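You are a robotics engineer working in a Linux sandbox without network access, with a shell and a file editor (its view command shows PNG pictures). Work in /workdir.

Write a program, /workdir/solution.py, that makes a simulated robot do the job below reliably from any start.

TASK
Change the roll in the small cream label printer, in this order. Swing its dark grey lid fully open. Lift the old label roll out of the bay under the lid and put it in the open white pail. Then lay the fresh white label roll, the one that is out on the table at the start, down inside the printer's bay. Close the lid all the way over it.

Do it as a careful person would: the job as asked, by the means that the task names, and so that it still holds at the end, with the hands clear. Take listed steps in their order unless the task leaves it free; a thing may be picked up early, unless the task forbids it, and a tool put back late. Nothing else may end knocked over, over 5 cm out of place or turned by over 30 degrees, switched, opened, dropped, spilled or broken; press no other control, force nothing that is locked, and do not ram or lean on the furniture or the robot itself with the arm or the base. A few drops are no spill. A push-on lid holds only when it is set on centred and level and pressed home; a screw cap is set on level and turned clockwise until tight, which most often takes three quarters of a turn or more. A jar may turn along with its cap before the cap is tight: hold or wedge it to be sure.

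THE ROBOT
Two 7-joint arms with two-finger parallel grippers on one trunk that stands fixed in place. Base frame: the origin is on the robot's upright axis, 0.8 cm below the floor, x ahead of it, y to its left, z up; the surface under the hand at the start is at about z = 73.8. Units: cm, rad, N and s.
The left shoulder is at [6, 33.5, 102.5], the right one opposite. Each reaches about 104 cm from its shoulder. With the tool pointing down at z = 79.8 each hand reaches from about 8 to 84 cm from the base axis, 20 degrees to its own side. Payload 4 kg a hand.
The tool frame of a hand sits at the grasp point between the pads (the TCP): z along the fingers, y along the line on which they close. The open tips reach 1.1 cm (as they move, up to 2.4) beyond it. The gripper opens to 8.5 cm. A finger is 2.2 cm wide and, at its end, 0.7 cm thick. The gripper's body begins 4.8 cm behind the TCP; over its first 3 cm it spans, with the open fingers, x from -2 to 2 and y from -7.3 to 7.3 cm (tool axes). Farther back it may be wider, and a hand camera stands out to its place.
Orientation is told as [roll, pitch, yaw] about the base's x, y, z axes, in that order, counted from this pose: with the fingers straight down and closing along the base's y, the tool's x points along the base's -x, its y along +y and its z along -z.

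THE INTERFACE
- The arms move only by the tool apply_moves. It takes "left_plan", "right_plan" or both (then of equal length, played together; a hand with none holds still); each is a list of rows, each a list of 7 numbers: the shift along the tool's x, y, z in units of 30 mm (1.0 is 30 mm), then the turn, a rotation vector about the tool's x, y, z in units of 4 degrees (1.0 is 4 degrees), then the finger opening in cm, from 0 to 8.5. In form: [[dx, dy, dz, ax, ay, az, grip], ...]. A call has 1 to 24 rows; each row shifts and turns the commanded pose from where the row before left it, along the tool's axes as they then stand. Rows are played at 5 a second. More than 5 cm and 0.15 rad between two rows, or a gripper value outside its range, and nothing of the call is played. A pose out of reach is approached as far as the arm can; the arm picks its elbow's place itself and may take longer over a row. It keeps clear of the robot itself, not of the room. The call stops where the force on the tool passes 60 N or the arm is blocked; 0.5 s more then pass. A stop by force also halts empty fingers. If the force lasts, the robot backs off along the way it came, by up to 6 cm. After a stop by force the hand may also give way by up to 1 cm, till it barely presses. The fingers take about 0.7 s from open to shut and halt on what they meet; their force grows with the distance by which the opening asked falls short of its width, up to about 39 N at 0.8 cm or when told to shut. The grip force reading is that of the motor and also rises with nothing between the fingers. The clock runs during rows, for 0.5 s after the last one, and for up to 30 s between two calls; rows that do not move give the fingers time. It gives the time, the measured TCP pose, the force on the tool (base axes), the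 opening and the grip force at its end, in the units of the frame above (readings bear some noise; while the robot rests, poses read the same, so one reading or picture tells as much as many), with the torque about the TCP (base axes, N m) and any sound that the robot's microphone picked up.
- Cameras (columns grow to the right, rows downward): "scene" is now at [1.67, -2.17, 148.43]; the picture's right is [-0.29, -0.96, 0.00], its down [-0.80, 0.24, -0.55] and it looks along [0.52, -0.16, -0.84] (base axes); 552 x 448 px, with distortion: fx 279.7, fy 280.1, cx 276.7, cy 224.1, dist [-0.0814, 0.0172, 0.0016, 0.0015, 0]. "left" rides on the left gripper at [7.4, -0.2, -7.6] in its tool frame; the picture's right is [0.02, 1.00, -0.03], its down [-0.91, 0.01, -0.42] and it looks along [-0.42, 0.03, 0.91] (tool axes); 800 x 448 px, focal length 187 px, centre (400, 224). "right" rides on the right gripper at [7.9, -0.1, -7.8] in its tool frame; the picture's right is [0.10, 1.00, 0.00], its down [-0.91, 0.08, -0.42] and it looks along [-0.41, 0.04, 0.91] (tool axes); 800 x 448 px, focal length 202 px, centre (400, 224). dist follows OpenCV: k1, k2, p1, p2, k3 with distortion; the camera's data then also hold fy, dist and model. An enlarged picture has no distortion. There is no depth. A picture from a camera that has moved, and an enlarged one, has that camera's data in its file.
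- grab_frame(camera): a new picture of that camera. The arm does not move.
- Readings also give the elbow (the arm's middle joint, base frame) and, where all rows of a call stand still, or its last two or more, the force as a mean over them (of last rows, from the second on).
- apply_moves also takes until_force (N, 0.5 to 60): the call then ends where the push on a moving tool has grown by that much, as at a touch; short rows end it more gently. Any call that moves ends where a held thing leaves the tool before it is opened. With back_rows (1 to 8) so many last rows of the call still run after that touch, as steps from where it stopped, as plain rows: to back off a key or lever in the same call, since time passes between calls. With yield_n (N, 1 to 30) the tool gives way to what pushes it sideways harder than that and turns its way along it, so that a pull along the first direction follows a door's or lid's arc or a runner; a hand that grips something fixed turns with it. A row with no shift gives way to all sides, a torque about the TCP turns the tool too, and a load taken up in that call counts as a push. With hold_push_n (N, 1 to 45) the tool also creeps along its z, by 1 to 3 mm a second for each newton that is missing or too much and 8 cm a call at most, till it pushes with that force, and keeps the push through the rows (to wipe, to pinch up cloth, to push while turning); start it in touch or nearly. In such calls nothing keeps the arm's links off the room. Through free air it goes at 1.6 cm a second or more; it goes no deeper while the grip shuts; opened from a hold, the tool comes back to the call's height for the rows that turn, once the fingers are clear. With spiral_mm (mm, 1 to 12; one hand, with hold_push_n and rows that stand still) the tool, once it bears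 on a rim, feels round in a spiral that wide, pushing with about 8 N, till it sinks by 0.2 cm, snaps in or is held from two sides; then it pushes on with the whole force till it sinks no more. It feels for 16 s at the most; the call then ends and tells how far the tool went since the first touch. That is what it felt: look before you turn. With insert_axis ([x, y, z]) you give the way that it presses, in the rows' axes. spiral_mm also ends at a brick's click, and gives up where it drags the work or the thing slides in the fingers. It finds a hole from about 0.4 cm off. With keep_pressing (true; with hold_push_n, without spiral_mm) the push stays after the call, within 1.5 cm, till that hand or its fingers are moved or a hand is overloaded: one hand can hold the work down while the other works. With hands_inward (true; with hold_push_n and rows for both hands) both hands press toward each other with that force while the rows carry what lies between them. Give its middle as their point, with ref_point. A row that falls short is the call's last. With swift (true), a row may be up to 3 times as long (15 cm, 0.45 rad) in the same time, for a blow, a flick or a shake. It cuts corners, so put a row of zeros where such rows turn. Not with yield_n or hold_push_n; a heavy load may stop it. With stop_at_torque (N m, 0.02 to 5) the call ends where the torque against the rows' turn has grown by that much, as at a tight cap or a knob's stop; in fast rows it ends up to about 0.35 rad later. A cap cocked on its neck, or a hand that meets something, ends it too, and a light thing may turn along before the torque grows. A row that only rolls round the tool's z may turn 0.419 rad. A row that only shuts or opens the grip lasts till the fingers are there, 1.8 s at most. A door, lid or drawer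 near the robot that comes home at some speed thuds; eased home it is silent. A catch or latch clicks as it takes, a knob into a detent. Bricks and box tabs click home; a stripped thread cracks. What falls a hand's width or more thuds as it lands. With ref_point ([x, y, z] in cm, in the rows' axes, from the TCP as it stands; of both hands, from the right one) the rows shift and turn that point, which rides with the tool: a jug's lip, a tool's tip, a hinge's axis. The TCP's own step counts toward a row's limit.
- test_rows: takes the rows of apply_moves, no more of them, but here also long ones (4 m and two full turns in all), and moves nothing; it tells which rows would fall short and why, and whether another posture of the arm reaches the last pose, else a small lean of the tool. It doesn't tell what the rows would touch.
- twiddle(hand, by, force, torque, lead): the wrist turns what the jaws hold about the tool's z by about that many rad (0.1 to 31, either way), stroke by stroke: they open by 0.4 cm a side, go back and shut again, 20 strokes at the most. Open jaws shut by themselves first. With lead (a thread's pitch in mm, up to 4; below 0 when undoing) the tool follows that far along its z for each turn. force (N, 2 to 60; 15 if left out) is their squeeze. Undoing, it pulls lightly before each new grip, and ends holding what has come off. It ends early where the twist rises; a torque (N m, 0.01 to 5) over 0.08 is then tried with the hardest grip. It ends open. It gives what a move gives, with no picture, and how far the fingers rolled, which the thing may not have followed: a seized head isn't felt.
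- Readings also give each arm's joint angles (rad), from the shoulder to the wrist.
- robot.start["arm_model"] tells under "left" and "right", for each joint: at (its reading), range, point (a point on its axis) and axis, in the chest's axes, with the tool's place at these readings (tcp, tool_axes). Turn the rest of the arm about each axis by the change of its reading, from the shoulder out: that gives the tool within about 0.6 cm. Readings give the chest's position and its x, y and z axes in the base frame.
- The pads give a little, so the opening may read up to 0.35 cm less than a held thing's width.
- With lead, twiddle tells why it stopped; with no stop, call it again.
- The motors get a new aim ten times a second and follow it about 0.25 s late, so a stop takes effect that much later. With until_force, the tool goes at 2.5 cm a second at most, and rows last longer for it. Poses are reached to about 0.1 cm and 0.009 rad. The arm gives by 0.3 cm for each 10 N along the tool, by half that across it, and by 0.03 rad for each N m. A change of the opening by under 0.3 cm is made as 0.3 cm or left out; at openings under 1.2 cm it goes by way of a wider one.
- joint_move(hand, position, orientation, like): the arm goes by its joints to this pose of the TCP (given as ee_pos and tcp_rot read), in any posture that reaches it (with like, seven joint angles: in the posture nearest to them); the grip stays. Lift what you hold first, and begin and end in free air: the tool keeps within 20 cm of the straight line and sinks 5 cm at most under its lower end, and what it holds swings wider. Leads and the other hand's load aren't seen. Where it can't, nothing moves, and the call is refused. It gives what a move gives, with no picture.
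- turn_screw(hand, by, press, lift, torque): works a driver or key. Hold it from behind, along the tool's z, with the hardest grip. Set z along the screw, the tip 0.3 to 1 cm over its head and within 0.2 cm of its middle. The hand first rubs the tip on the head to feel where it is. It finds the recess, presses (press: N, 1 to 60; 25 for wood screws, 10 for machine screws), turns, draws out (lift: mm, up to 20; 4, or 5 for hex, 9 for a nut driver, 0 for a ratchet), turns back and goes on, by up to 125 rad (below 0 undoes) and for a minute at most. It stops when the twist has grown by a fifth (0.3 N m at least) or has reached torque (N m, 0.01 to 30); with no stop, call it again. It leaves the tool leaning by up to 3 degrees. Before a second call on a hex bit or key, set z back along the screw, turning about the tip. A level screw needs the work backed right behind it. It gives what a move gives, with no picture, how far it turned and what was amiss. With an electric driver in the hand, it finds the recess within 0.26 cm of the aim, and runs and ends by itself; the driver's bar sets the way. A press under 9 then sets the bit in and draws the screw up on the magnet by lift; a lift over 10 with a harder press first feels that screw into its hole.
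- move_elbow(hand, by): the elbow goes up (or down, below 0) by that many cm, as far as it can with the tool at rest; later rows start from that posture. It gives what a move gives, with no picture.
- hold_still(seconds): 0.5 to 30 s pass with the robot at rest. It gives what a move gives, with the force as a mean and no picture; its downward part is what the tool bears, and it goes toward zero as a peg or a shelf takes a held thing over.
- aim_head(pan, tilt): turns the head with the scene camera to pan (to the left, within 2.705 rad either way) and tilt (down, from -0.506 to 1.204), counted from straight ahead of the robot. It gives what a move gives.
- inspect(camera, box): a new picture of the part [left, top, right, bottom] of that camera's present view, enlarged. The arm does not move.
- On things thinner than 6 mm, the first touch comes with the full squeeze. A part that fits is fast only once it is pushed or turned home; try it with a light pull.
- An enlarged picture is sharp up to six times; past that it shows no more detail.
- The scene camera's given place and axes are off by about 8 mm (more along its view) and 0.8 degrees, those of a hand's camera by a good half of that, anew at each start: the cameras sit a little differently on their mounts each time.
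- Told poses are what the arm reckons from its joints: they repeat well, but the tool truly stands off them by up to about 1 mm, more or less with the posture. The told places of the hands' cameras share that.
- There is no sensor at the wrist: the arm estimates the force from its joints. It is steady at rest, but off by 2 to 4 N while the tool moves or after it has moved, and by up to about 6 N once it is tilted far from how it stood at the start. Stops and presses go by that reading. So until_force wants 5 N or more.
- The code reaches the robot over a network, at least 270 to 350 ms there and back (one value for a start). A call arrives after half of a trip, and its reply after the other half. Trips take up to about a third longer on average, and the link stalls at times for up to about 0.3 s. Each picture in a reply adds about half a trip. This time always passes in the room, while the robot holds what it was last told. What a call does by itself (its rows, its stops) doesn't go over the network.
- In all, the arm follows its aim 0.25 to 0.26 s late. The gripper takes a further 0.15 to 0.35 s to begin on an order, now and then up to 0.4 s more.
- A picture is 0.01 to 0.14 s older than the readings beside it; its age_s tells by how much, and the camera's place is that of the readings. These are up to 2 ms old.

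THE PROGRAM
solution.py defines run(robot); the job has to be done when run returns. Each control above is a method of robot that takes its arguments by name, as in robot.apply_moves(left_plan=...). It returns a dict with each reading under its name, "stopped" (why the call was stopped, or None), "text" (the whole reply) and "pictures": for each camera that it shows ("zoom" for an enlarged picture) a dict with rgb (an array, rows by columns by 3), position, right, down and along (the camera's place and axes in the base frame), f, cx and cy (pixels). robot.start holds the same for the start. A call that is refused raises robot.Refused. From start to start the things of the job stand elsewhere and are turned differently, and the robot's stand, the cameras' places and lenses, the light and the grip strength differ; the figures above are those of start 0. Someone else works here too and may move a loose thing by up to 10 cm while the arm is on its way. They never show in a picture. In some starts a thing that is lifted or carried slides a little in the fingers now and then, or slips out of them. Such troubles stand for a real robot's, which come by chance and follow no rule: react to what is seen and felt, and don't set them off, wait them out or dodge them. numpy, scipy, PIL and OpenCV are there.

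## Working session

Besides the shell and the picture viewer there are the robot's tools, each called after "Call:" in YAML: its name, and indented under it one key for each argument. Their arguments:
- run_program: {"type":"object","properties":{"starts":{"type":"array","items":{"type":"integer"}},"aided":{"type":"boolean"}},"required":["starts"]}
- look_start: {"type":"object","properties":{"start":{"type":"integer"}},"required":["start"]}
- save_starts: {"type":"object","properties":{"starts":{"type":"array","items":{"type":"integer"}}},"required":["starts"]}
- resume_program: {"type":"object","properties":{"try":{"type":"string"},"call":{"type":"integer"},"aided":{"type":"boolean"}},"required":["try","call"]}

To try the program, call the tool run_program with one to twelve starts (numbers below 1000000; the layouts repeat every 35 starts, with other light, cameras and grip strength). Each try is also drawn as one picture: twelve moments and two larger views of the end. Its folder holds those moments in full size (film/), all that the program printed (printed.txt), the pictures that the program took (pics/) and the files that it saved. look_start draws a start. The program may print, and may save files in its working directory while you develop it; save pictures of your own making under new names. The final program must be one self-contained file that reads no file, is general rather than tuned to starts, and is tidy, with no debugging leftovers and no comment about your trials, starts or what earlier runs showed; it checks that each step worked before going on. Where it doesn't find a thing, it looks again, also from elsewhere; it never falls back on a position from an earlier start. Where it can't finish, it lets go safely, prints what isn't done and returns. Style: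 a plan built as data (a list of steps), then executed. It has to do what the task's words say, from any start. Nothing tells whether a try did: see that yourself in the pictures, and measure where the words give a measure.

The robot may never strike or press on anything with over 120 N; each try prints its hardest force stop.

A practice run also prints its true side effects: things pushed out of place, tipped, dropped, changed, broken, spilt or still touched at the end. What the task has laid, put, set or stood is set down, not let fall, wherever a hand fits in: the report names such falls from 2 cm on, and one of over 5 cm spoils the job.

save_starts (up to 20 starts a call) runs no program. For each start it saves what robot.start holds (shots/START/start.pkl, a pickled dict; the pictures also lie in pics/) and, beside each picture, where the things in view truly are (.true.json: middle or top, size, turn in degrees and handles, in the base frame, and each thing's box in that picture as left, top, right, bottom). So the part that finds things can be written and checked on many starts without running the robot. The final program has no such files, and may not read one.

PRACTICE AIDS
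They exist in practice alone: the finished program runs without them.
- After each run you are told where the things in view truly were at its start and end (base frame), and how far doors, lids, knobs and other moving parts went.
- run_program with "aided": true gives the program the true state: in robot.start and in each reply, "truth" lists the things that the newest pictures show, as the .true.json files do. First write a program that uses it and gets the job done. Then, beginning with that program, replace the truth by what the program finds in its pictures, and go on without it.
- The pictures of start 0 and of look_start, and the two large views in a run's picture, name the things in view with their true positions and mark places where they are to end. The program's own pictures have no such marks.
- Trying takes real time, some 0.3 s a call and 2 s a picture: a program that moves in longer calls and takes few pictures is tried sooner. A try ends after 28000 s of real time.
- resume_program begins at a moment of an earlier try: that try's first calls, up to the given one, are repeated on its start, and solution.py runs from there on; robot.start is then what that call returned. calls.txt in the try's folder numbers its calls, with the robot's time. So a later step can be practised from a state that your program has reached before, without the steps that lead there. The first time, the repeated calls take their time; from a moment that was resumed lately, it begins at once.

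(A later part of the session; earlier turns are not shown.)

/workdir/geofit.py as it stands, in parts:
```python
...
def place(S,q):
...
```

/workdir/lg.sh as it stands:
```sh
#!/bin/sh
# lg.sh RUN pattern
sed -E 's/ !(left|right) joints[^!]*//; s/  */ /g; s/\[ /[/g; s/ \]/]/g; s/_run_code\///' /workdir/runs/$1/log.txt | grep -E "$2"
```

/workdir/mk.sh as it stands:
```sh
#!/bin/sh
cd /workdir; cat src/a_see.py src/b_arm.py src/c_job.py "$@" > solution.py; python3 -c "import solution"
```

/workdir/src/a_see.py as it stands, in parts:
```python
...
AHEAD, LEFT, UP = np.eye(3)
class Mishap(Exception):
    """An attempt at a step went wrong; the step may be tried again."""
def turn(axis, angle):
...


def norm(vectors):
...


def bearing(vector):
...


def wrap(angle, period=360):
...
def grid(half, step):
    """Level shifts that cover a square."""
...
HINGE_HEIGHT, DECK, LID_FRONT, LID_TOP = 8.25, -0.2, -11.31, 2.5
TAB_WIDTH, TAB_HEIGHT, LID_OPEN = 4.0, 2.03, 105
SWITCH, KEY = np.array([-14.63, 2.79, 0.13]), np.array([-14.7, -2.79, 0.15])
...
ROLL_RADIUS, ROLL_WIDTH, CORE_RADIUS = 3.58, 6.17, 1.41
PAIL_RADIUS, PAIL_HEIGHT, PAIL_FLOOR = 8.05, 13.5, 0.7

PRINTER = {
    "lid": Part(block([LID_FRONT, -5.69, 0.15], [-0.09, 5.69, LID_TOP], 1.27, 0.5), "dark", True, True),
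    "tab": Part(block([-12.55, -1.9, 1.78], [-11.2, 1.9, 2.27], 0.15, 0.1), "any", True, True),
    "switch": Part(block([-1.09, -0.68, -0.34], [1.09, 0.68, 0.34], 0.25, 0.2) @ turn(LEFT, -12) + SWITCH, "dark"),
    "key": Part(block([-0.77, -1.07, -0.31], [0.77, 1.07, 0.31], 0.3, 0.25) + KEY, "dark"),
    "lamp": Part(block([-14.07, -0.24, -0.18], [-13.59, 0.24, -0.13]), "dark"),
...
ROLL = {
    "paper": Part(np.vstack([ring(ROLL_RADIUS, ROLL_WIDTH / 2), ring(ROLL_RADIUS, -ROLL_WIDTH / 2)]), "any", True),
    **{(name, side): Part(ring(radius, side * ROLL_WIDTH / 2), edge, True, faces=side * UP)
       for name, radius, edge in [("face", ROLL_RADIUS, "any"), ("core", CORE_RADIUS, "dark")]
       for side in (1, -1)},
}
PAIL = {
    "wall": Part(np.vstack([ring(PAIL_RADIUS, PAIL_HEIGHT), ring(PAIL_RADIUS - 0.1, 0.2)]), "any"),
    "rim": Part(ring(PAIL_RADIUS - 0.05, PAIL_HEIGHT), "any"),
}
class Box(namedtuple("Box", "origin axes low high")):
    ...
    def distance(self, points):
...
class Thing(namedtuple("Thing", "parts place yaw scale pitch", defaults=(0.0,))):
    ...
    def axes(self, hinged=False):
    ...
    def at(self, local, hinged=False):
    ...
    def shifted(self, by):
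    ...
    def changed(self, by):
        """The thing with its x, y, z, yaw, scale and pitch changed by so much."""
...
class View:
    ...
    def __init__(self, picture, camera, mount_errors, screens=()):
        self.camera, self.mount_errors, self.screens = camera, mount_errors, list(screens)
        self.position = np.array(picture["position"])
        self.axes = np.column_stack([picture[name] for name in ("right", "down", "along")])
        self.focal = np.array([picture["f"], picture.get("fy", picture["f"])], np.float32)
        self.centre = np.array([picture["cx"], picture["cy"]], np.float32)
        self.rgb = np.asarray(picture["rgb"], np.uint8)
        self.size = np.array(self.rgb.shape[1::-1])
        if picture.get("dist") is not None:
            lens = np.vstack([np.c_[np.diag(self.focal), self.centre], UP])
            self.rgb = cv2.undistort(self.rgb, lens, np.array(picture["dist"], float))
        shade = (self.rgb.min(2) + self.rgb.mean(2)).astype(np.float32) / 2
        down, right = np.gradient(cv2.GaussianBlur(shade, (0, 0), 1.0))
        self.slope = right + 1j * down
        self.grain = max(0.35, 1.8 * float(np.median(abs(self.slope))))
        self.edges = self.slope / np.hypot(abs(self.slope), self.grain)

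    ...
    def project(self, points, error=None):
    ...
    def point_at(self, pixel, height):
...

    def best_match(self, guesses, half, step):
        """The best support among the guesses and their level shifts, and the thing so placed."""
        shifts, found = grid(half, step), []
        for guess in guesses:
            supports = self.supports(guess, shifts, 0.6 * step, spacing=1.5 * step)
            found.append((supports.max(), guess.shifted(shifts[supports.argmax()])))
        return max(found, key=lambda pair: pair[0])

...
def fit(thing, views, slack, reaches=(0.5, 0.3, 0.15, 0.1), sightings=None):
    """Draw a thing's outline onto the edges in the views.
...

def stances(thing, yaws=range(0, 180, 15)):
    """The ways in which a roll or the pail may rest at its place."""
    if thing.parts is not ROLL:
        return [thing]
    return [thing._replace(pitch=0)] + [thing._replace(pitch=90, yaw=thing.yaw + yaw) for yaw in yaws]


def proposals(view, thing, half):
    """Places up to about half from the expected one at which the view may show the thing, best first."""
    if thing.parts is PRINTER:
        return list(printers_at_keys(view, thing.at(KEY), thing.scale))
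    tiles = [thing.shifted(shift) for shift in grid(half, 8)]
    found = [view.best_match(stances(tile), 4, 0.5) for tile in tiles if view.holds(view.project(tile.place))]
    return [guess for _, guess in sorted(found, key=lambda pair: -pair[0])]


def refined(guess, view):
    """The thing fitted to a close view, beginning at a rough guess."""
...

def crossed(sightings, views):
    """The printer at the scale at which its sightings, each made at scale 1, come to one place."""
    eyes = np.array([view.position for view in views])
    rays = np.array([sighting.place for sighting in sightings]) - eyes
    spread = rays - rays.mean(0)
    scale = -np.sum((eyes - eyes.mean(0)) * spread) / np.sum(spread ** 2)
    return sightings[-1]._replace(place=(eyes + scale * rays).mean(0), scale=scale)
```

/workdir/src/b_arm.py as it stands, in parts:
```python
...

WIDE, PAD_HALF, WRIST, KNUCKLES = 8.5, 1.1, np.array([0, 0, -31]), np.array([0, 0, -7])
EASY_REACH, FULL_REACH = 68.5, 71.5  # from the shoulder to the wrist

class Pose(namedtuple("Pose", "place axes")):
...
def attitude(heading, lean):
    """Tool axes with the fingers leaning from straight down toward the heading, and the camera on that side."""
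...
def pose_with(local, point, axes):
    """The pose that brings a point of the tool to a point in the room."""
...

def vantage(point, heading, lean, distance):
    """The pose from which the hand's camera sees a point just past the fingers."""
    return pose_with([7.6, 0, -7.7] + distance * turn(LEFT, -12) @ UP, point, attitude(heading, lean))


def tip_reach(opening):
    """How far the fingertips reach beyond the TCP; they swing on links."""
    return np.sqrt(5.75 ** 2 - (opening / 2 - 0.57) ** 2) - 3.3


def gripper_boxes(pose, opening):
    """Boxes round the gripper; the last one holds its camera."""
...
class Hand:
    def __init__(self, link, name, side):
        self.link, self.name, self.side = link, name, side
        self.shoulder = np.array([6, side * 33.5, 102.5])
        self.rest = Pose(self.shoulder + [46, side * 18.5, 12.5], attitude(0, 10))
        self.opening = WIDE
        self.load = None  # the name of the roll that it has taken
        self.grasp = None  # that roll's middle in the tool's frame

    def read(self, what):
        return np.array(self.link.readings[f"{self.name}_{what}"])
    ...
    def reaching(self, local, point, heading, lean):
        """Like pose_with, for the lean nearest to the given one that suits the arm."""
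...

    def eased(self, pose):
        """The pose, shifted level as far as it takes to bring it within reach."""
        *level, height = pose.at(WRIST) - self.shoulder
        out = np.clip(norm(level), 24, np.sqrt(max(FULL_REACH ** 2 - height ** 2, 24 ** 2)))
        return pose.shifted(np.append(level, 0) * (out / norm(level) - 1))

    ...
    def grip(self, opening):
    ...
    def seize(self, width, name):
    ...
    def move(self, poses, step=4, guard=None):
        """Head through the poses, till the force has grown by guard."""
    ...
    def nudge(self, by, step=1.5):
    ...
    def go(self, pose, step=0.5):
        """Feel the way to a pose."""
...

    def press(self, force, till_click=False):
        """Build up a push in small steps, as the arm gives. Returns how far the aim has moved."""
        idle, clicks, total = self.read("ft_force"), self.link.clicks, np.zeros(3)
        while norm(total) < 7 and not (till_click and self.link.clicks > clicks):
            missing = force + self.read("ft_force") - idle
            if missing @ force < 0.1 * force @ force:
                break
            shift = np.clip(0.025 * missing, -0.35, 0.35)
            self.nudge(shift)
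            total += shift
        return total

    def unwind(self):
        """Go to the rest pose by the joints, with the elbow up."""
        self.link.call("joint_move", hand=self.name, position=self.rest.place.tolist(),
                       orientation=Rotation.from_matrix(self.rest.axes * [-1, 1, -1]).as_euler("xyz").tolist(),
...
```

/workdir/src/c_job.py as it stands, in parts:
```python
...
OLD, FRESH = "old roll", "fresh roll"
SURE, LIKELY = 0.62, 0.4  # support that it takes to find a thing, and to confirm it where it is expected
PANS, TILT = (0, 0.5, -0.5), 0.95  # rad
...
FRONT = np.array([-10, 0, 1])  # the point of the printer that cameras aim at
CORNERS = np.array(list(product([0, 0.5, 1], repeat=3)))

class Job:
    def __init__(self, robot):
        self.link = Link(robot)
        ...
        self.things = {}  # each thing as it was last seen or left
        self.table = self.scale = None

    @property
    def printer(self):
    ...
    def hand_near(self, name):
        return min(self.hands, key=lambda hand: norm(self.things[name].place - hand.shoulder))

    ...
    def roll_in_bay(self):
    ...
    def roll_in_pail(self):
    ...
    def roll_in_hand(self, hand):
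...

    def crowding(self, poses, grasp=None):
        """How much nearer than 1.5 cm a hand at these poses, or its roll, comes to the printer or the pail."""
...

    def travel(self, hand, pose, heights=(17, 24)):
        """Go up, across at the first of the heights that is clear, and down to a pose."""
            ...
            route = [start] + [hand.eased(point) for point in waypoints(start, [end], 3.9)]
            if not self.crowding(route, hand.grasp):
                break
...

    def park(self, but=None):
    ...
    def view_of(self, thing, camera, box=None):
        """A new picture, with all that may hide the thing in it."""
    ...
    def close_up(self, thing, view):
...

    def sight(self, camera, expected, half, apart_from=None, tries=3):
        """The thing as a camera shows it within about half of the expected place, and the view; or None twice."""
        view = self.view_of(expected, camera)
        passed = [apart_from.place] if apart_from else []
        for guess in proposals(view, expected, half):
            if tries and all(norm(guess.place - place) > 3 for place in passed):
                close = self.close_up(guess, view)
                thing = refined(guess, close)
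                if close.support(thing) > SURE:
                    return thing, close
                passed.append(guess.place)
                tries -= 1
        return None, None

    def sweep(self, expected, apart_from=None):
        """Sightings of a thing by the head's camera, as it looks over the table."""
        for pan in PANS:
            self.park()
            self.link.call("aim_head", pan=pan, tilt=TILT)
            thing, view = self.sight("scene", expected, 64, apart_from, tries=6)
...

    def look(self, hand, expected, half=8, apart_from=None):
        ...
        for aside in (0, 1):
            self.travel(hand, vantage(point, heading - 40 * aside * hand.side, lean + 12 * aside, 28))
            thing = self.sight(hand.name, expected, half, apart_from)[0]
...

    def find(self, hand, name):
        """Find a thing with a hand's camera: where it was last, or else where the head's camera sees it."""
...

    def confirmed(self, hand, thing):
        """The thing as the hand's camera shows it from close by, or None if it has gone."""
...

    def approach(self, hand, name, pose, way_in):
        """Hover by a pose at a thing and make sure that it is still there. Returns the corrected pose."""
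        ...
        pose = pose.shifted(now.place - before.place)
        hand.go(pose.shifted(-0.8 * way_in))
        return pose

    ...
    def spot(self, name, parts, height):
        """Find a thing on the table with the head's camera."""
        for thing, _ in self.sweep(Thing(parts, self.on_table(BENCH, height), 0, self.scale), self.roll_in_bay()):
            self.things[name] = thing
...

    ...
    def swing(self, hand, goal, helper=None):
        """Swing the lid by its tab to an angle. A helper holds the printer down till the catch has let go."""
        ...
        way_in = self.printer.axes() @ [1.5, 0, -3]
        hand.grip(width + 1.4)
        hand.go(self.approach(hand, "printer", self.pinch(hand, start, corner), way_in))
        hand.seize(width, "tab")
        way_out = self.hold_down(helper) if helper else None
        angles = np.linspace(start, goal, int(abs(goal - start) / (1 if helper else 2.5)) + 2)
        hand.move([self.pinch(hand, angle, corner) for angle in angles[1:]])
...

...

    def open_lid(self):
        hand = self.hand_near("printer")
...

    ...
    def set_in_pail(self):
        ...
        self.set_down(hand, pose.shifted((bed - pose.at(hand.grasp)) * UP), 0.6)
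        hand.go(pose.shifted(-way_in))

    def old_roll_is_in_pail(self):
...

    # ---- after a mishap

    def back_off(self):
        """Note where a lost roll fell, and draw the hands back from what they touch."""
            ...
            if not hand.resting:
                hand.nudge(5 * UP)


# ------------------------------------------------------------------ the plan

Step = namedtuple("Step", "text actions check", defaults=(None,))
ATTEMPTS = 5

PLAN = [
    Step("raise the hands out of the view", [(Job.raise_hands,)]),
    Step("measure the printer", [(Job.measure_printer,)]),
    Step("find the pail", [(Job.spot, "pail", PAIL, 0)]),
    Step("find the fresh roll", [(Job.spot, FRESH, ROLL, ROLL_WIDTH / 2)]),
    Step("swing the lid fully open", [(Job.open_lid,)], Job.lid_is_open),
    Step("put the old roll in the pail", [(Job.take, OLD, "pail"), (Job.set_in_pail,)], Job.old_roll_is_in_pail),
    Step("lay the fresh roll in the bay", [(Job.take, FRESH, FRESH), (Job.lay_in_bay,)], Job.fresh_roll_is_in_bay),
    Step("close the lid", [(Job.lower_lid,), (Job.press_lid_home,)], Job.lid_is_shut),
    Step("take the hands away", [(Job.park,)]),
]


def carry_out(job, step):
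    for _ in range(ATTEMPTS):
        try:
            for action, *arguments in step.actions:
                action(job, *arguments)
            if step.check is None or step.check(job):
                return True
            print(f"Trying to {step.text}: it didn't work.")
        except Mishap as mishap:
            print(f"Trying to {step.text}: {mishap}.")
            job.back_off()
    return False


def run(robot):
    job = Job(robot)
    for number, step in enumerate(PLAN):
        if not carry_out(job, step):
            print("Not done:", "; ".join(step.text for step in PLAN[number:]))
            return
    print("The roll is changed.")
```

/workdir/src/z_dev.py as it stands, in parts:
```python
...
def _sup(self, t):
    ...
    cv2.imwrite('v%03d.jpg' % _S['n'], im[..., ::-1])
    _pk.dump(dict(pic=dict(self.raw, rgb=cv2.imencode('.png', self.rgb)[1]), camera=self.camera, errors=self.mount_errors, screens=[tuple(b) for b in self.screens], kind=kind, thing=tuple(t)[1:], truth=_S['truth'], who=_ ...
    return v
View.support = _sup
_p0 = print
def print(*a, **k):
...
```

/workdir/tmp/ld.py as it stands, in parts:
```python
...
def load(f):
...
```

```bash
cd /workdir && python3 - <<'EOF'
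s=open('src/a_see.py').read()
s=s.replace('''        shade = (self.rgb.min(2) + self.rgb.mean(2)).astype(np.float32) / 2
        down, right = np.gradient(cv2.GaussianBlur(shade, (0, 0), 1.0))''','''        self.shade = (self.rgb.min(2) + self.rgb.mean(2)).astype(np.float32) / 2
        down, right = np.gradient(cv2.GaussianBlur(self.shade, (0, 0), 1.0))''')
s=s.replace('''    def best_match(self''','''    def looks_white(self, roll):
        hull = cv2.convexHull(self.project(roll.at(ROLL["paper"].points, True)).astype(np.int32))
        inside = self.shade[cv2.fillConvexPoly(np.zeros(self.shade.shape, np.uint8), hull, 1) > 0]
        return np.sum(inside < 0.55 * np.median(self.shade)) < 0.25 * len(inside)

    def best_match(self''')
s=s.replace("8.05, 13.5, 0.7","7.9, 13.5, 0.7")
s=s.replace('''    tiles = [thing.shifted(shift) for shift in grid(half, 8)]
''','''    tiles = [thing.shifted(shift) for shift in grid(half, 8) if norm((thing.place + shift)[:2]) < WORK_RADIUS]
''')
s=s.replace('''def stances(''','''WORK_RADIUS = 92  # round the robot's axis


def stances(''')
s=s.replace('''def crossed(''','''def at_height(printer, view, height):
    """The printer fitted once more, now with its hinge at a known height."""
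    key = printer.at(KEY * [1, 0, 0])
    return fit(printer.shifted(view.point_at(view.project(key), height) - key), [view], [1, 1, 0, 3, 0, 5])


def crossed(''')
s=s.replace("    scale = -np.sum((eyes - eyes.mean(0)) * spread) / np.sum(spread ** 2)","    scale = np.clip(np.sum((eyes.mean(0) - eyes) * spread) / np.sum(spread ** 2), 0.85, 1.15)")
open('src/a_see.py','w').write(s)

s=open('src/b_arm.py').read()
s=s[:s.index('def vantage')]+s[s.index('def tip_reach'):]
s=s.replace('''    def eased(self''','''    def vantage(self, point, heading, lean, distance):
        """A pose from which the hand's camera sees a point past the fingers and their load."""
        sight = turn(LEFT, -3 if self.load else -12) @ UP
        return self.reaching(CAMERA + distance * sight, point, heading, lean)

    def eased(self''')
s=s.replace('''WIDE, PAD_HALF, WRIST, KNUCKLES = 8.5, 1.1, np.array([0, 0, -31]), np.array([0, 0, -7])
''','''WIDE, PAD_HALF = 8.5, 1.1
WRIST, KNUCKLES, CAMERA = np.array([[0, 0, -31], [0, 0, -7], [7.6, 0, -7.7]])  # in the tool's frame
''')
s=s.replace('''        self.grasp = None  # that roll's middle in the tool's frame
''','''        self.grasp = None  # that roll's middle in the tool's frame
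        self.taken_at = None  # the pose in which it took that roll
''')
open('src/b_arm.py','w').write(s)

s=open('src/c_job.py').read()
def sub(a,b,new):
    global s
    i=s.index(a); j=s.index(b,i) if b else len(s); s=s[:i]+new+s[j:]
s=s.replace("product([0, 0.5, 1], repeat=3)","product(np.linspace(0, 1, 4), repeat=3)")
s=s.replace("SURE, LIKELY = 0.62, 0.4  # support that it takes to find a thing, and to confirm it where it is expected",
"""# The support that ends a search at once, that finds a thing, and that confirms it where it is expected.
CERTAIN, SURE, LIKELY = 0.85, 0.65, 0.5""")
s=s.replace('''        self.table = self.scale = None
''','''        self.table = self.scale = None
        self.measured = False
''')
s=s.replace('''        return min(self.hands, key=lambda hand: norm(self.things[name].place - hand.shoulder))''','''        return self.carrier or min(self.hands, key=lambda hand: norm(self.things[name].place - hand.shoulder))''')
sub("    def crowding(","    def travel(",'''    def crowding(self, poses, but=None, grasp=None):
        """How much nearer than 1.5 cm a hand at these poses, or its roll, comes to any thing but one."""
        points = [box.origin + (box.low + CORNERS * (box.high - box.low)) @ box.axes.T
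                  for pose in poses for box in gripper_boxes(pose, WIDE)]
        if grasp is not None:
            points += [pose.at(grasp) + (2 * CORNERS - 1) * ROLL_RADIUS * self.scale for pose in poses]
        points = np.vstack(points)
        boxes = [box for name, thing in self.things.items() if name != but for box in thing.boxes().values()]
        return max(0, *(1.5 - box.distance(points).min() for box in boxes))

    def awkwardness(self, hand, poses, name):
        return max(map(hand.strain, poses)) + 10 * self.crowding(poses, but=name)

''')
s=s.replace("self.crowding(route, hand.grasp)","self.crowding(route, hand.load, hand.grasp)")
sub("    def sight(","    def sweep(",'''    def sight(self, camera, expected, half, apart_from=None, tries=3):
        """The thing as a camera shows it within about half of the expected place, and the view; or None twice."""
        view = self.view_of(expected, camera)
        passed = [apart_from.place] if apart_from else []
        best, found = SURE, (None, None)
        for guess in proposals(view, expected, half):
            if tries and best < CERTAIN and all(norm(guess.place - place) > 4 for place in passed):
                close = self.close_up(guess, view)
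                thing = refined(guess, close)
                if thing.parts is PRINTER and self.measured:
                    thing = at_height(thing, close, self.printer.place[2])
                support = close.support(thing)
                if support > best and (thing.parts is not ROLL or close.looks_white(thing)):
                    best, found = support, (thing, close)
                passed.append(guess.place)
                tries -= 1
        return found

''')
s=s.replace("self.travel(hand, vantage(","self.travel(hand, hand.vantage(")
s=s.replace('''    def confirmed(self''','''    def locate(self, name):
        return self.find(self.hand_near(name), name)

    def confirmed(self''')
s=s.replace('''> SURE:
                    return
                self.mount_errors''','''> SURE:
                    self.measured, self.things[OLD] = True, self.roll_in_bay()
                    return
                self.mount_errors''')
s=s.replace("0, self.scale), self.roll_in_bay()):","0, self.scale), self.things[OLD]):")
sub("    def open_lid(","    # ---- after a mishap",'''    def unlatch_lid(self):
        if self.locate("printer").pitch < 4:
            helper = self.hand_near(FRESH)
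            hand = next(hand for hand in self.hands if hand is not helper)
            self.park(but=hand)
            self.swing(hand, 22, helper)

    def raise_lid(self):
        if self.printer.pitch < 45:
            self.swing(self.hand_near("printer"), 55)
        self.swing(self.hand_near("printer"), LID_OPEN + 1.5)

    def lid_is_open(self):
        return self.locate("printer").pitch > LID_OPEN - 2.5

    def lower_lid(self):
        for goal in (52, 8):
            if self.printer.pitch > goal + 10:
                self.swing(self.hand_near("printer"), goal)

    def press_lid_home(self):
        hand = self.hand_near("printer")
        spot = self.printer.at([LID_FRONT + 1.4, 0, LID_TOP + 0.5], True)
        pose = hand.reaching([-PAD_HALF, 0, tip_reach(0)], spot, self.printer.yaw, 12)
        hand.grip(0)
        hand.go(self.approach(hand, "printer", pose, -3 * UP))
        pushed = hand.press(-52 * UP, after_click=-12 * UP)
        hand.nudge(3 * UP - pushed)
        hand.grip(WIDE)

    def lid_is_shut(self):
        return self.locate("printer").pitch < 1.4

    # ---- the rolls

    def grab(self, hand, name, width):
        hand.seize(width * self.scale, name)
        hand.load, hand.taken_at = name, hand.pose
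        hand.grasp = (self.things[name].place - hand.pose.place) @ hand.pose.axes * [1, 0, 1]

    def set_down(self, hand, pose, room=0.45):
        """Lower the roll till it bears, near this pose, and open the fingers by so much."""
        hand.go(pose.shifted(1.8 * UP))
        for _ in range(3):
            hand.move([pose.shifted(-0.8 * UP)], step=0.22, guard=7)
            if hand.pose.place[2] < pose.place[2] + 0.6:
                break
        self.things[hand.load] = self.roll_in_hand(hand)
        hand.load = hand.grasp = None
        hand.grip(hand.width + room)

    def tip_over(self, hand, name):
        """Take a standing roll across its round side, turn it by a quarter and lay it down close by."""
        middle = self.things[name].place
        headings = sorted(range(20, 160, 5), key=lambda heading: abs(heading - 90))
        poses = [Pose(middle + 0.3 * UP, attitude(-hand.side * heading, 55)) for heading in headings]
        pose = min(poses, key=lambda pose: self.awkwardness(hand, [pose], name))
        hand.grip(WIDE)
        hand.go(self.approach(hand, name, pose, 5 * pose.axes[:, 2] - 3 * UP))
        self.grab(hand, name, 2 * ROLL_RADIUS)

        def laying(bed):
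            return pose_with(hand.grasp, bed, attitude(-90 * hand.side, -35))

        def cost(bed):
            return self.awkwardness(hand, [laying(bed), self.face_grip(hand, bed, 0)], name) + 0.3 * norm(bed - middle)

        pose = laying(min(middle + UP * self.scale * (ROLL_RADIUS - ROLL_WIDTH / 2) + grid(12, 3), key=cost))
        self.travel(hand, pose.shifted(3 * UP), heights=(7, 17, 24))
        self.set_down(hand, pose, room=WIDE)
        hand.nudge(-7 * pose.axes[:, 2])

    def face_grip(self, hand, middle, heading):
        return hand.reaching([0, 0, tip_reach(ROLL_WIDTH * self.scale)], middle + UP, heading, 18)

    def take(self, name, beside):
        """Lift a roll by its flat faces, with the hand that is nearer to the thing named beside."""
        if self.carrier:
            return
        hand = self.hand_near(beside)
        roll = self.find(hand, name)
        if norm(roll.place - self.roll_in_pail().place) < PAIL_RADIUS:
            raise Mishap(f"the {name} lies in the pail")
        if not roll.pitch:
            self.tip_over(hand, name)
            roll = self.find(hand, name)
        if not roll.pitch:
            raise Mishap(f"the {name} still stands")
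        hand.grip(ROLL_WIDTH * self.scale + 1.2)
        pose = self.approach(hand, name, self.face_grip(hand, roll.place, wrap(roll.yaw + 90, 180)), -6 * UP)
        hand.go(pose.shifted(2 * UP))
        hand.grip(ROLL_WIDTH * self.scale + 0.4)  # the bay leaves no more room for the fingers
        hand.move([pose], step=0.4, guard=12)
        self.grab(hand, name, ROLL_WIDTH)
        hand.nudge(8 * UP, step=1)

    def regauge(self, hand):
        """See where the roll now sits between the fingers."""
        roll = self.confirmed(hand, self.roll_in_hand(hand))
        if roll:
            hand.grasp = (roll.place - hand.pose.place) @ hand.pose.axes * [1, 0, 1]

    def set_in_pail(self):
        hand, bed = self.carrier, self.roll_in_pail().place
        pose = pose_with(hand.grasp, bed, attitude(bearing(bed - hand.shoulder) / 2, 6))
        pose = pose.shifted((bed - pose.at(KNUCKLES)) * [1, 1, 0])  # they only just fit in
        way_in = -UP * (PAIL_HEIGHT * self.scale + 2.5)
        pose = self.approach(hand, "pail", pose, way_in)
        self.regauge(hand)
        self.set_down(hand, pose.shifted((bed - pose.at(hand.grasp)) * UP))
        hand.go(pose.shifted(-way_in))

    def lay_in_bay(self):
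        hand, way_in = self.carrier, -UP * 9.5 * self.scale
        pose = hand.reaching(hand.grasp, self.roll_in_bay().place, self.printer.yaw, 20)
        self.approach(hand, "printer", pose, way_in)
        self.regauge(hand)
        pose = pose_with(hand.grasp, self.roll_in_bay().place, pose.axes)
        hand.go(pose.shifted(-0.8 * way_in))
        self.set_down(hand, pose)
        hand.nudge(-way_in, step=1)

    def seen_in(self, name, holder, bed):
        """Look into the pail or the printer for a roll; bed tells where it would lie."""
        self.locate(holder)
        roll = self.sight(self.hand_near(holder).name, bed(), 0)[0]
        if roll:
            self.things[name] = roll
        return roll

    def old_roll_is_in_pail(self):
        return self.seen_in(OLD, "pail", self.roll_in_pail) is not None

    def fresh_roll_is_in_bay(self):
        roll = self.seen_in(FRESH, "printer", self.roll_in_bay)
        return roll is not None and roll.pitch > 0 and norm(roll.place - self.roll_in_bay().place) < 2

''')
s=s.replace('''        hand.grip(width + 1.4)
        hand.nudge(-way_in)
''','''        hand.grip(width + 1.4)
        hand.nudge(-way_in)
        if abs(self.locate("printer").pitch - goal) > 10:
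            raise Mishap("the lid hasn't followed the hand")
''')
s=s.replace('''        hand.go(pose.shifted(-0.8 * way_in))
        return pose''','''        hand.go(pose.shifted(-way_in))
        return pose''')
s=s.replace('''                hand.nudge(5 * UP)
''','''                hand.nudge(5 * UP)

    def put_back(self):
        """Set a roll that is still held down where it was taken."""
        hand = self.carrier
        if hand:
            self.travel(hand, hand.taken_at.shifted(9 * UP))
            self.set_down(hand, hand.taken_at)
''')
sub("PLAN = [",None,'''PLAN = [
    Step("raise the hands out of the view", [(Job.raise_hands,)]),
    Step("measure the printer", [(Job.measure_printer,)]),
    Step("find the pail", [(Job.spot, "pail", PAIL, 0)]),
    Step("find the fresh roll", [(Job.spot, FRESH, ROLL, ROLL_WIDTH / 2)]),
    Step("swing the lid fully open", [(Job.unlatch_lid,), (Job.raise_lid,)], Job.lid_is_open),
    Step("put the old roll in the pail",
         [(Job.locate, "pail"), (Job.take, OLD, "pail"), (Job.set_in_pail,)], Job.old_roll_is_in_pail),
    Step("lay the fresh roll in the bay",
         [(Job.locate, "printer"), (Job.take, FRESH, FRESH), (Job.lay_in_bay,)], Job.fresh_roll_is_in_bay),
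    Step("close the lid", [(Job.lower_lid,), (Job.press_lid_home,)], Job.lid_is_shut),
    Step("take the hands away", [(Job.park,)]),
]
GIVE_UP = Step("let go and take the hands away", [(Job.back_off,), (Job.put_back,), (Job.park,)])


def carry_out(job, step):
    """Do a step, and do it again till its check is passed. Returns whether it is done."""
    for attempt in range(ATTEMPTS):
        try:
            if attempt:
                job.back_off()
                if step.check and not job.carrier and step.check(job):
                    return True
            for action, *arguments in step.actions:
                action(job, *arguments)
            if step.check and not step.check(job):
                raise Mishap("it doesn't look done")
            return True
        except Mishap as mishap:
            print(f"Trying to {step.text}: {mishap}.")
    return False


def run(robot):
    job = Job(robot)
    for number, step in enumerate(PLAN):
        if not carry_out(job, step):
            carry_out(job, GIVE_UP)
            print("Not done:", "; ".join(left.text for left in PLAN[number:]))
            return
    print("The roll is changed.")
''')
open('src/c_job.py','w').write(s)

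s=open('src/b_arm.py').read()
sub("    def press(","    def unwind(",'''    def press(self, force, after_click=None):
        """Build up a push in small steps, as the arm gives. Returns how far the aim has moved."""
        idle, clicks, total = self.read("ft_force"), self.link.clicks, np.zeros(3)
        for _ in range(40):
            if after_click is not None and self.link.clicks > clicks:
                force = after_click
            missing = force + self.read("ft_force") - idle
            if missing @ force < 0.1 * force @ force or norm(total) > 8:
                break
            shift = np.clip(0.025 * missing, -0.35, 0.35)
            self.nudge(shift)
            total += shift
        return total

''')
open('src/b_arm.py','w').write(s)
EOF
./mk.sh src/z_dev.py
```

```text
(no output)
```

Call:
run_program:
  starts: [19,4,7,17,32,15]
  aided: true

```text
start 19: the program ran to its end; ended at 402 s after 236 calls; force stops 1, the hardest at 60 N; side effects: none; picture: runs/011_start19/film.png
truly, at the start (base frame, cm): printer lid middle [80.0, 0.2, 81.7], turned to 7.2 degrees (shut 0.0, open 105.0); label roll middle [79.2, 0.2, 76.2], turned -5.0 degrees; small pail middle [44.6, -31.4, 77.9], turned 165.0 degrees; label roll middle [53.0, 12.6, 74.5], turned -140.0 degrees
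truly, at the end (base frame, cm): printer lid middle [79.9, 0.0, 81.1], turned to -0.0 degrees (shut 0.0, open 105.0); label roll middle [44.5, -31.5, 75.3], turned -179.0 degrees; small pail middle [44.6, -31.4, 77.9], turned 165.0 degrees; label roll middle [79.8, 0.0, 76.3], turned 174.0 degrees; printer roll bay top [79.9, 0.0, 72.9], turned -97.0 degrees
truly, parts that move: printer lid turns from 0 (shut) to 105 (open) degrees: 7.2 at the start, -0 to 105 on the way, -0 at the end; printer switch turns from -12 (shut) to 12 (open) degrees: -12 at the start, -12 to -12 on the way, -12 at the end; print key slides from 0 (shut) to 3 (open) mm: -0 at the start, -0 to -0 on the way, -0 at the end; sealer arm turns from -22 (shut) to 0 (open) degrees: -22 at the start, -22 to -22 on the way, -22 at the end
Trying to close the lid: it doesn't look done.
The roll is changed.

start 4: the program ran to its end; ended at 396 s after 210 calls; force stops 0; side effects: none; picture: runs/011_start4/film.png
truly, at the start (base frame, cm): printer lid middle [72.8, -1.7, 88.9], turned to -0.0 degrees (shut 0.0, open 105.0); small pail middle [31.8, -29.1, 85.4], turned -27.0 degrees; label roll middle [28.6, 16.1, 81.5], turned 85.0 degrees; print key middle [63.3, -3.5, 87.0], slid to -0.0 (shut 0.0, open 0.3); printer switch middle [64.0, 2.3, 87.0], turned to -12.0 degrees (shut -12.0, open 12.0)
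truly, at the end (base frame, cm): printer lid middle [74.8, -1.4, 88.9], turned to -0.0 degrees (shut 0.0, open 105.0); small pail middle [31.8, -29.1, 85.4], turned -27.0 degrees; label roll middle [28.6, 16.1, 81.5], turned 85.0 degrees; printer roll bay top [74.8, -1.4, 79.7], turned -94.0 degrees; sealer arm middle [81.8, -47.5, 98.4], turned to -22.0 degrees (shut -22.0, open 0.0); bag sealer middle [65.6, -44.9, 83.8], turned -96.0 degrees
truly, parts that move: printer lid turns from 0 (shut) to 105 (open) degrees: -0 at the start, -0 to 0.1 on the way, -0 at the end; print key slides from 0 (shut) to 3 (open) mm: -0 at the start, -0 to -0 on the way, -0 at the end; printer switch turns from -12 (shut) to 12 (open) degrees: -12 at the start, -12 to -12 on the way, -12 at the end; sealer arm turns from -22 (shut) to 0 (open) degrees: -22 at the start, -22 to -22 on the way, -22 at the end
Trying to swing the lid fully open: the lid hasn't followed the hand.
Trying to swing the lid fully open: the lid hasn't followed the hand.
Trying to swing the lid fully open: the lid hasn't followed the hand.
Trying to swing the lid fully open: the lid hasn't followed the hand.
Trying to swing the lid fully open: the lid hasn't followed the hand.
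Not done: swing the lid fully open; put the old roll in the pail; lay the fresh roll in the bay; close the lid; take the hands away

start 7: the program ran to its end; ended at 448 s after 216 calls; force stops 0; side effects: none; picture: runs/011_start7/film.png
truly, at the start (base frame, cm): printer lid middle [74.8, 16.8, 80.6], turned to -0.0 degrees (shut 0.0, open 105.0); small pail middle [44.2, -18.0, 77.5], turned 39.0 degrees; label roll middle [60.4, 37.1, 74.0], turned 147.0 degrees; printer switch middle [66.3, 18.5, 79.0], turned to -12.0 degrees (shut -12.0, open 12.0); print key middle [66.8, 13.3, 79.0], slid to -0.0 (shut 0.0, open 0.3)
truly, at the end (base frame, cm): printer lid middle [74.9, 16.7, 80.6], turned to -0.0 degrees (shut 0.0, open 105.0); small pail middle [44.2, -18.0, 77.5], turned 39.0 degrees; label roll middle [60.4, 37.1, 74.0], turned 147.0 degrees; printer roll bay top [74.9, 16.7, 72.4], turned -86.0 degrees
truly, parts that move: printer lid turns from 0 (shut) to 105 (open) degrees: -0 at the start, -0 to -0 on the way, -0 at the end; printer switch turns from -12 (shut) to 12 (open) degrees: -12 at the start, -12 to -12 on the way, -12 at the end; print key slides from 0 (shut) to 3 (open) mm: -0 at the start, -0 to -0 on the way, -0 at the end; sealer arm turns from -22 (shut) to 0 (open) degrees: -22 at the start, -22 to -22 on the way, -22 at the end
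Trying to swing the lid fully open: the lid hasn't followed the hand.
Trying to swing the lid fully open: the lid hasn't followed the hand.
Trying to swing the lid fully open: the lid hasn't followed the hand.
Trying to swing the lid fully open: the lid hasn't followed the hand.
Trying to swing the lid fully open: the lid hasn't followed the hand.
Not done: swing the lid fully open; put the old roll in the pail; lay the fresh roll in the bay; close the lid; take the hands away

start 17: the program ran to its end; ended at 352 s after 190 calls; force stops 0; side effects: none; picture: runs/011_start17/film.png
truly, at the start (base frame, cm): printer lid middle [71.4, 1.0, 83.6], turned to 16.2 degrees (shut 0.0, open 105.0); label roll middle [70.2, 1.1, 77.1], turned -1.0 degrees; small pail middle [31.2, -20.2, 78.9], turned -106.0 degrees; label roll middle [62.2, 13.1, 75.4], turned -166.0 degrees; printer switch middle [62.4, 3.9, 80.4], turned to -12.0 degrees (shut -12.0, open 12.0); print key middle [62.2, -1.4, 80.4], slid to -0.0 (shut 0.0, open 0.3)
truly, at the end (base frame, cm): printer lid middle [71.1, 1.1, 82.1], turned to -0.0 degrees (shut 0.0, open 105.0); label roll middle [31.8, -20.1, 76.2], turned -166.0 degrees; small pail middle [31.2, -20.2, 78.9], turned -106.0 degrees; printer roll bay top [71.1, 1.1, 73.8], turned -91.0 degrees; sealer arm middle [82.6, -39.8, 90.7], turned to -22.0 degrees (shut -22.0, open 0.0)
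truly, parts that move: printer lid turns from 0 (shut) to 105 (open) degrees: 16.2 at the start, -0 to 105 on the way, -0 at the end; printer switch turns from -12 (shut) to 12 (open) degrees: -12 at the start, -12 to -12 on the way, -12 at the end; print key slides from 0 (shut) to 3 (open) mm: -0 at the start, -0 to -0 on the way, -0 at the end; sealer arm turns from -22 (shut) to 0 (open) degrees: -22 at the start, -22 to -22 on the way, -22 at the end
The roll is changed.

start 32: the program ran to its end; ended at 469 s after 221 calls; force stops 0; side effects: none; picture: runs/011_start32/film.png
truly, at the start (base frame, cm): printer lid middle [76.6, 13.5, 90.6], turned to -0.0 degrees (shut 0.0, open 105.0); small pail middle [42.8, -21.8, 87.1], turned -118.0 degrees; label roll middle [33.0, 18.0, 83.2], turned 54.0 degrees; printer switch middle [67.0, 15.4, 88.8], turned to -12.0 degrees (shut -12.0, open 12.0); print key middle [67.6, 9.6, 88.8], slid to -0.0 (shut 0.0, open 0.3); label printer middle [71.1, 12.9, 84.2], turned -84.0 degrees
truly, at the end (base frame, cm): printer lid middle [77.4, 13.0, 90.6], turned to -0.0 degrees (shut 0.0, open 105.0); small pail middle [42.8, -21.8, 87.1], turned -118.0 degrees; label roll middle [33.0, 18.0, 83.2], turned 54.0 degrees; printer roll bay top [77.4, 13.0, 81.4], turned -85.0 degrees
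truly, parts that move: printer lid turns from 0 (shut) to 105 (open) degrees: -0 at the start, -0 to 0.1 on the way, -0 at the end; printer switch turns from -12 (shut) to 12 (open) degrees: -12 at the start, -12 to -12 on the way, -12 at the end; print key slides from 0 (shut) to 3 (open) mm: -0 at the start, -0 to -0 on the way, -0 at the end; sealer arm turns from -22 (shut) to 0 (open) degrees: -22 at the start, -22 to -22 on the way, -22 at the end
Trying to swing the lid fully open: the lid hasn't followed the hand.
Trying to swing the lid fully open: the lid hasn't followed the hand.
Trying to swing the lid fully open: the lid hasn't followed the hand.
Trying to swing the lid fully open: the lid hasn't followed the hand.
Trying to swing the lid fully open: the lid hasn't followed the hand.
Not done: swing the lid fully open; put the old roll in the pail; lay the fresh roll in the bay; close the lid; take the hands away

start 15: the program ran to its end; ended at 442 s after 246 calls; force stops 0; side effects: none; picture: runs/011_start15/film.png
truly, at the start (base frame, cm): printer lid middle [78.6, 4.2, 79.4], turned to -0.0 degrees (shut 0.0, open 105.0); small pail middle [40.3, -25.3, 76.3], turned 103.0 degrees; label roll middle [46.4, 21.0, 72.9], turned 46.0 degrees
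truly, at the end (base frame, cm): printer lid middle [78.8, 4.1, 79.4], turned to -0.0 degrees (shut 0.0, open 105.0); label roll middle [40.4, -25.3, 73.7], turned -173.0 degrees; small pail middle [40.3, -25.3, 76.3], turned 103.0 degrees; printer roll bay top [78.8, 4.1, 71.3], turned -92.0 degrees
truly, parts that move: printer lid turns from 0 (shut) to 105 (open) degrees: -0 at the start, -0 to 105 on the way, -0 at the end; printer switch turns from -12 (shut) to 12 (open) degrees: -12 at the start, -12 to -12 on the way, -12 at the end; print key slides from 0 (shut) to 3 (open) mm: -0 at the start, -0 to -0 on the way, -0 at the end; sealer arm turns from -22 (shut) to 0 (open) degrees: -22 at the start, -22 to -22 on the way, -22 at the end
Trying to put the old roll in the pail: it doesn't look done.
Trying to put the old roll in the pail: the old roll lies in the pail.
The roll is changed.
```

```bash
cd /workdir; for s in 4 7 32 15; do echo == $s; ./lg.sh 011_start$s 'swing|press' | awk '/seize/{n++} n==1' | grep -v "hold_down/g\|travel" | sed 's/ q \[[^]]*\]//' | awk '/press/{l=$0;next} {if(l)print l; l=""; print}' | head -6 | cut -c1-190; done; ./lg.sh 011_start19 'press_lid|lid_is|P ' | sed 's/ q \[[^]]*\]//; s/press_lid_home//' | cut -c1-150 | head -48
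```

```text
== 4
90 M swing/seize/grip r [64.7 -0.8 90.3] F [-2 -2 0] w 4.16 59
114 M hold_down/press/nudge l [64.9 5.6 88.7] F [-2 7 32] w 0.0 50
120 M unlatch_lid/swing r [65. -0.8 90.4] F [-1 -3 -3] w 4.16 60 !stops so far: 1 !stopped in row 23 (right hand): the arm was blocked; the commanded pose is now the measured one
124 M unlatch_lid/swing l [67. 18.2 95.9] F [-2 -1 -1] w 0.0 47 !stops so far: 1
126 M unlatch_lid/swing/grip r [65. -0.8 90.4] F [1 0 -1] w 5.6 0 !stops so far: 1
128 M unlatch_lid/swing/nudge r [63.5 -0.6 93.4] F [2 0 -1] w 5.6 0 !stops so far: 1
== 7
99 M swing/seize/grip r [67.3 16. 82.] F [-3 -4 0] w 3.72 72
122 M hold_down/press/nudge l [66.5 22. 80.6] F [-4 7 33] w 0.0 62
127 M unlatch_lid/swing r [67.3 16.1 82.] F [-4 -3 -2] w 3.72 73 !stops so far: 1 !stopped in row 23 (right hand): the arm was blocked; the commanded pose is now the measured one
132 M unlatch_lid/swing l [65.6 34.5 87.8] F [-1 0 1] w 0.0 57 !stops so far: 1
134 M unlatch_lid/swing/grip r [67.4 16.1 82.1] F [-3 0 1] w 5.25 0 !stops so far: 1
135 M unlatch_lid/swing/nudge r [65.8 15.9 85.] F [-2 0 0] w 5.25 0 !stops so far: 1
== 32
122 M swing/seize/grip r [68.6 12.7 92.3] F [-4 -1 0] w 4.2 82
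143 M hold_down/press/nudge l [67.6 18.9 90.4] F [-5 6 35] w 0.0 72
149 M unlatch_lid/swing r [68.8 12.8 92.4] F [-7 -5 0] w 4.2 82 !stops so far: 1 !stopped in row 22 (right hand): the arm was blocked; the commanded pose is now the measured one
153 M unlatch_lid/swing l [66.3 31.4 97.6] F [-1 -2 1] w 0.0 59 !stops so far: 1
155 M unlatch_lid/swing/grip r [68.8 12.9 92.4] F [0 0 0] w 5.59 0 !stops so far: 1
156 M unlatch_lid/swing/nudge r [67.3 12.7 95.3] F [0 -1 0] w 5.59 0 !stops so far: 1
== 15
105 M swing/seize/grip r [71.2 4.3 81.1] F [-2 -3 6] w 3.68 20
129 M hold_down/press/nudge l [71.1 10.1 79.4] F [-6 6 28] w 0.0 10
135 M unlatch_lid/swing r [72.6 4.3 85.] F [0 -5 -1] w 3.68 20
139 M unlatch_lid/swing l [71.5 22.2 85.] F [-4 0 -5] w 0.0 17
142 M unlatch_lid/swing/grip r [72.7 4.1 85.1] F [0 -1 2] w 5.12 0
144 M unlatch_lid/swing/nudge r [71.2 4.4 88.2] F [-2 -1 -1] w 5.12 0
316 M /grip r [66.3 -1.8 97.5] F [2 -1 0] w 0.0 24
318 M /approach/travel r [76.6 0.4 89.2] F [-1 0 -2] w 0.0 25
318 V 47 /approach/confirmed right printer sup 0.97 [85.3 -0.6 79.4] yaw -6.7 s 0.942 p 8.1 err [-0.06 -0.03 0.12] lid 7.8
319 M /approach/go r [76.5 0.4 89.2] F [0 0 -1] w 0.0 25
322 M /go r [76.5 0.4 86.3] F [0 0 2] w 0.0 24
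323 M /press/nudge r [76.5 0.4 85.9] F [0 -1 1] w 0.0 25
324 M /press/nudge r [76.6 0.3 85.6] F [-1 -3 2] w 0.0 25
325 M /press/nudge r [76.5 0.3 85.3] F [0 -3 2] w 0.0 25
326 M /press/nudge r [76.4 0.2 84.9] F [0 -3 2] w 0.0 25
327 M /press/nudge r [76.5 0.2 84.8] F [0 -3 4] w 0.0 21
328 M /press/nudge r [76.5 0.2 84.8] F [-2 -3 8] w 0.0 20
329 M /press/nudge r [76.5 0.2 84.8] F [-2 -3 10] w 0.0 21
330 M /press/nudge r [76.4 0.2 84.8] F [-3 -3 14] w 0.0 20
331 M /press/nudge r [76.4 0.2 84.8] F [-2 -2 16] w 0.0 20
332 M /press/nudge r [76.4 0.2 84.7] F [-2 -3 19] w 0.0 21
333 M /press/nudge r [76.4 0.2 84.7] F [-2 -3 22] w 0.0 21
334 M /press/nudge r [76.4 0.2 84.7] F [-3 -2 25] w 0.0 21
335 M /press/nudge r [76.4 0.2 84.7] F [-3 -3 28] w 0.0 21
336 M /press/nudge r [76.4 0.2 84.7] F [-2 -2 30] w 0.0 20
338 M /press/nudge r [76.4 0.2 84.8] F [-1 -5 4] w 0.0 24 !stops so far: 1 !stopped in row 1 (right hand): the arm was blocked; the commanded pose is 
339 M /press/nudge r [76.4 0.2 84.8] F [0 -4 7] w 0.0 20 !stops so far: 1
340 M /press/nudge r [76.4 0.2 84.8] F [-1 -4 10] w 0.0 21 !stops so far: 1
341 M /press/nudge r [76.4 0.2 84.8] F [-3 -4 13] w 0.0 20 !stops so far: 1
342 M /press/nudge r [76.4 0.2 84.8] F [-3 -4 16] w 0.0 21 !stops so far: 1
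343 M /press/nudge r [76.4 0.2 84.7] F [-1 -3 18] w 0.0 20 !stops so far: 1
344 M /press/nudge r [76.4 0.2 84.7] F [-3 -3 21] w 0.0 20 !stops so far: 1
345 M /press/nudge r [76.4 0.2 84.7] F [-4 -3 25] w 0.0 21 !stops so far: 1
346 M /press/nudge r [76.3 0.2 84.7] F [-3 -2 28] w 0.0 21 !stops so far: 1
348 M /nudge r [77.4 1.3 92.7] F [1 -3 0] w 0.0 25 !stops so far: 1
350 M /grip r [77.4 1.3 92.8] F [1 -4 1] w 8.47 0 !stops so far: 1
352 P Trying to close the lid: it doesn't look done.
360 M /grip r [66.4 -1.8 97.4] F [-1 -3 0] w 0.0 25 !stops so far: 1
363 M /approach/travel r [76.2 0.4 88.2] F [0 -2 -1] w 0.0 25 !stops so far: 1
363 V 50 /approach/confirmed right printer sup 0.97 [85.4 -0.6 79.4] yaw -6.7 s 0.942 p 2.4 err [-0.05 -0.02 0.12] lid 2.6
364 M /approach/go r [76.2 0.4 88.3] F [0 -2 -1] w 0.0 25 !stops so far: 1
366 M /go r [76.2 0.4 85.3] F [3 -1 -1] w 0.0 25 !stops so far: 1
367 M /press/nudge r [76.2 0.4 85.] F [3 -1 -1] w 0.0 25 !stops so far: 1
368 M /press/nudge r [76.2 0.5 84.8] F [3 -1 1] w 0.0 20 !stops so far: 1
369 M /press/nudge r [76.2 0.5 84.8] F [3 -2 6] w 0.0 20 !stops so far: 1
370 M /press/nudge r [76.2 0.5 84.8] F [1 -2 9] w 0.0 21 !stops so far: 1
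371 M /press/nudge r [76.2 0.5 84.8] F [1 -2 12] w 0.0 21 !stops so far: 1
372 M /press/nudge r [76.2 0.5 84.8] F [0 -3 16] w 0.0 20 !stops so far: 1
373 M /press/nudge r [76.2 0.4 84.8] F [1 -2 18] w 0.0 21 !stops so far: 1
374 M /press/nudge r [76.1 0.4 84.7] F [0 -3 22] w 0.0 21 !stops so far: 1
375 M /press/nudge r [76.1 0.4 84.7] F [-1 -3 26] w 0.0 20 !stops so far: 1
376 M /press/nudge r [76.1 0.4 84.7] F [-1 -3 28] w 0.0 21 !stops so far: 1
377 M /press/nudge r [76.1 0.4 84.7] F [0 -2 30] w 0.0 21 !stops so far: 1
378 M /press/nudge r [76.1 0.4 84.6] F [0 -2 33] w 0.0 21 !stops so far: 1
```

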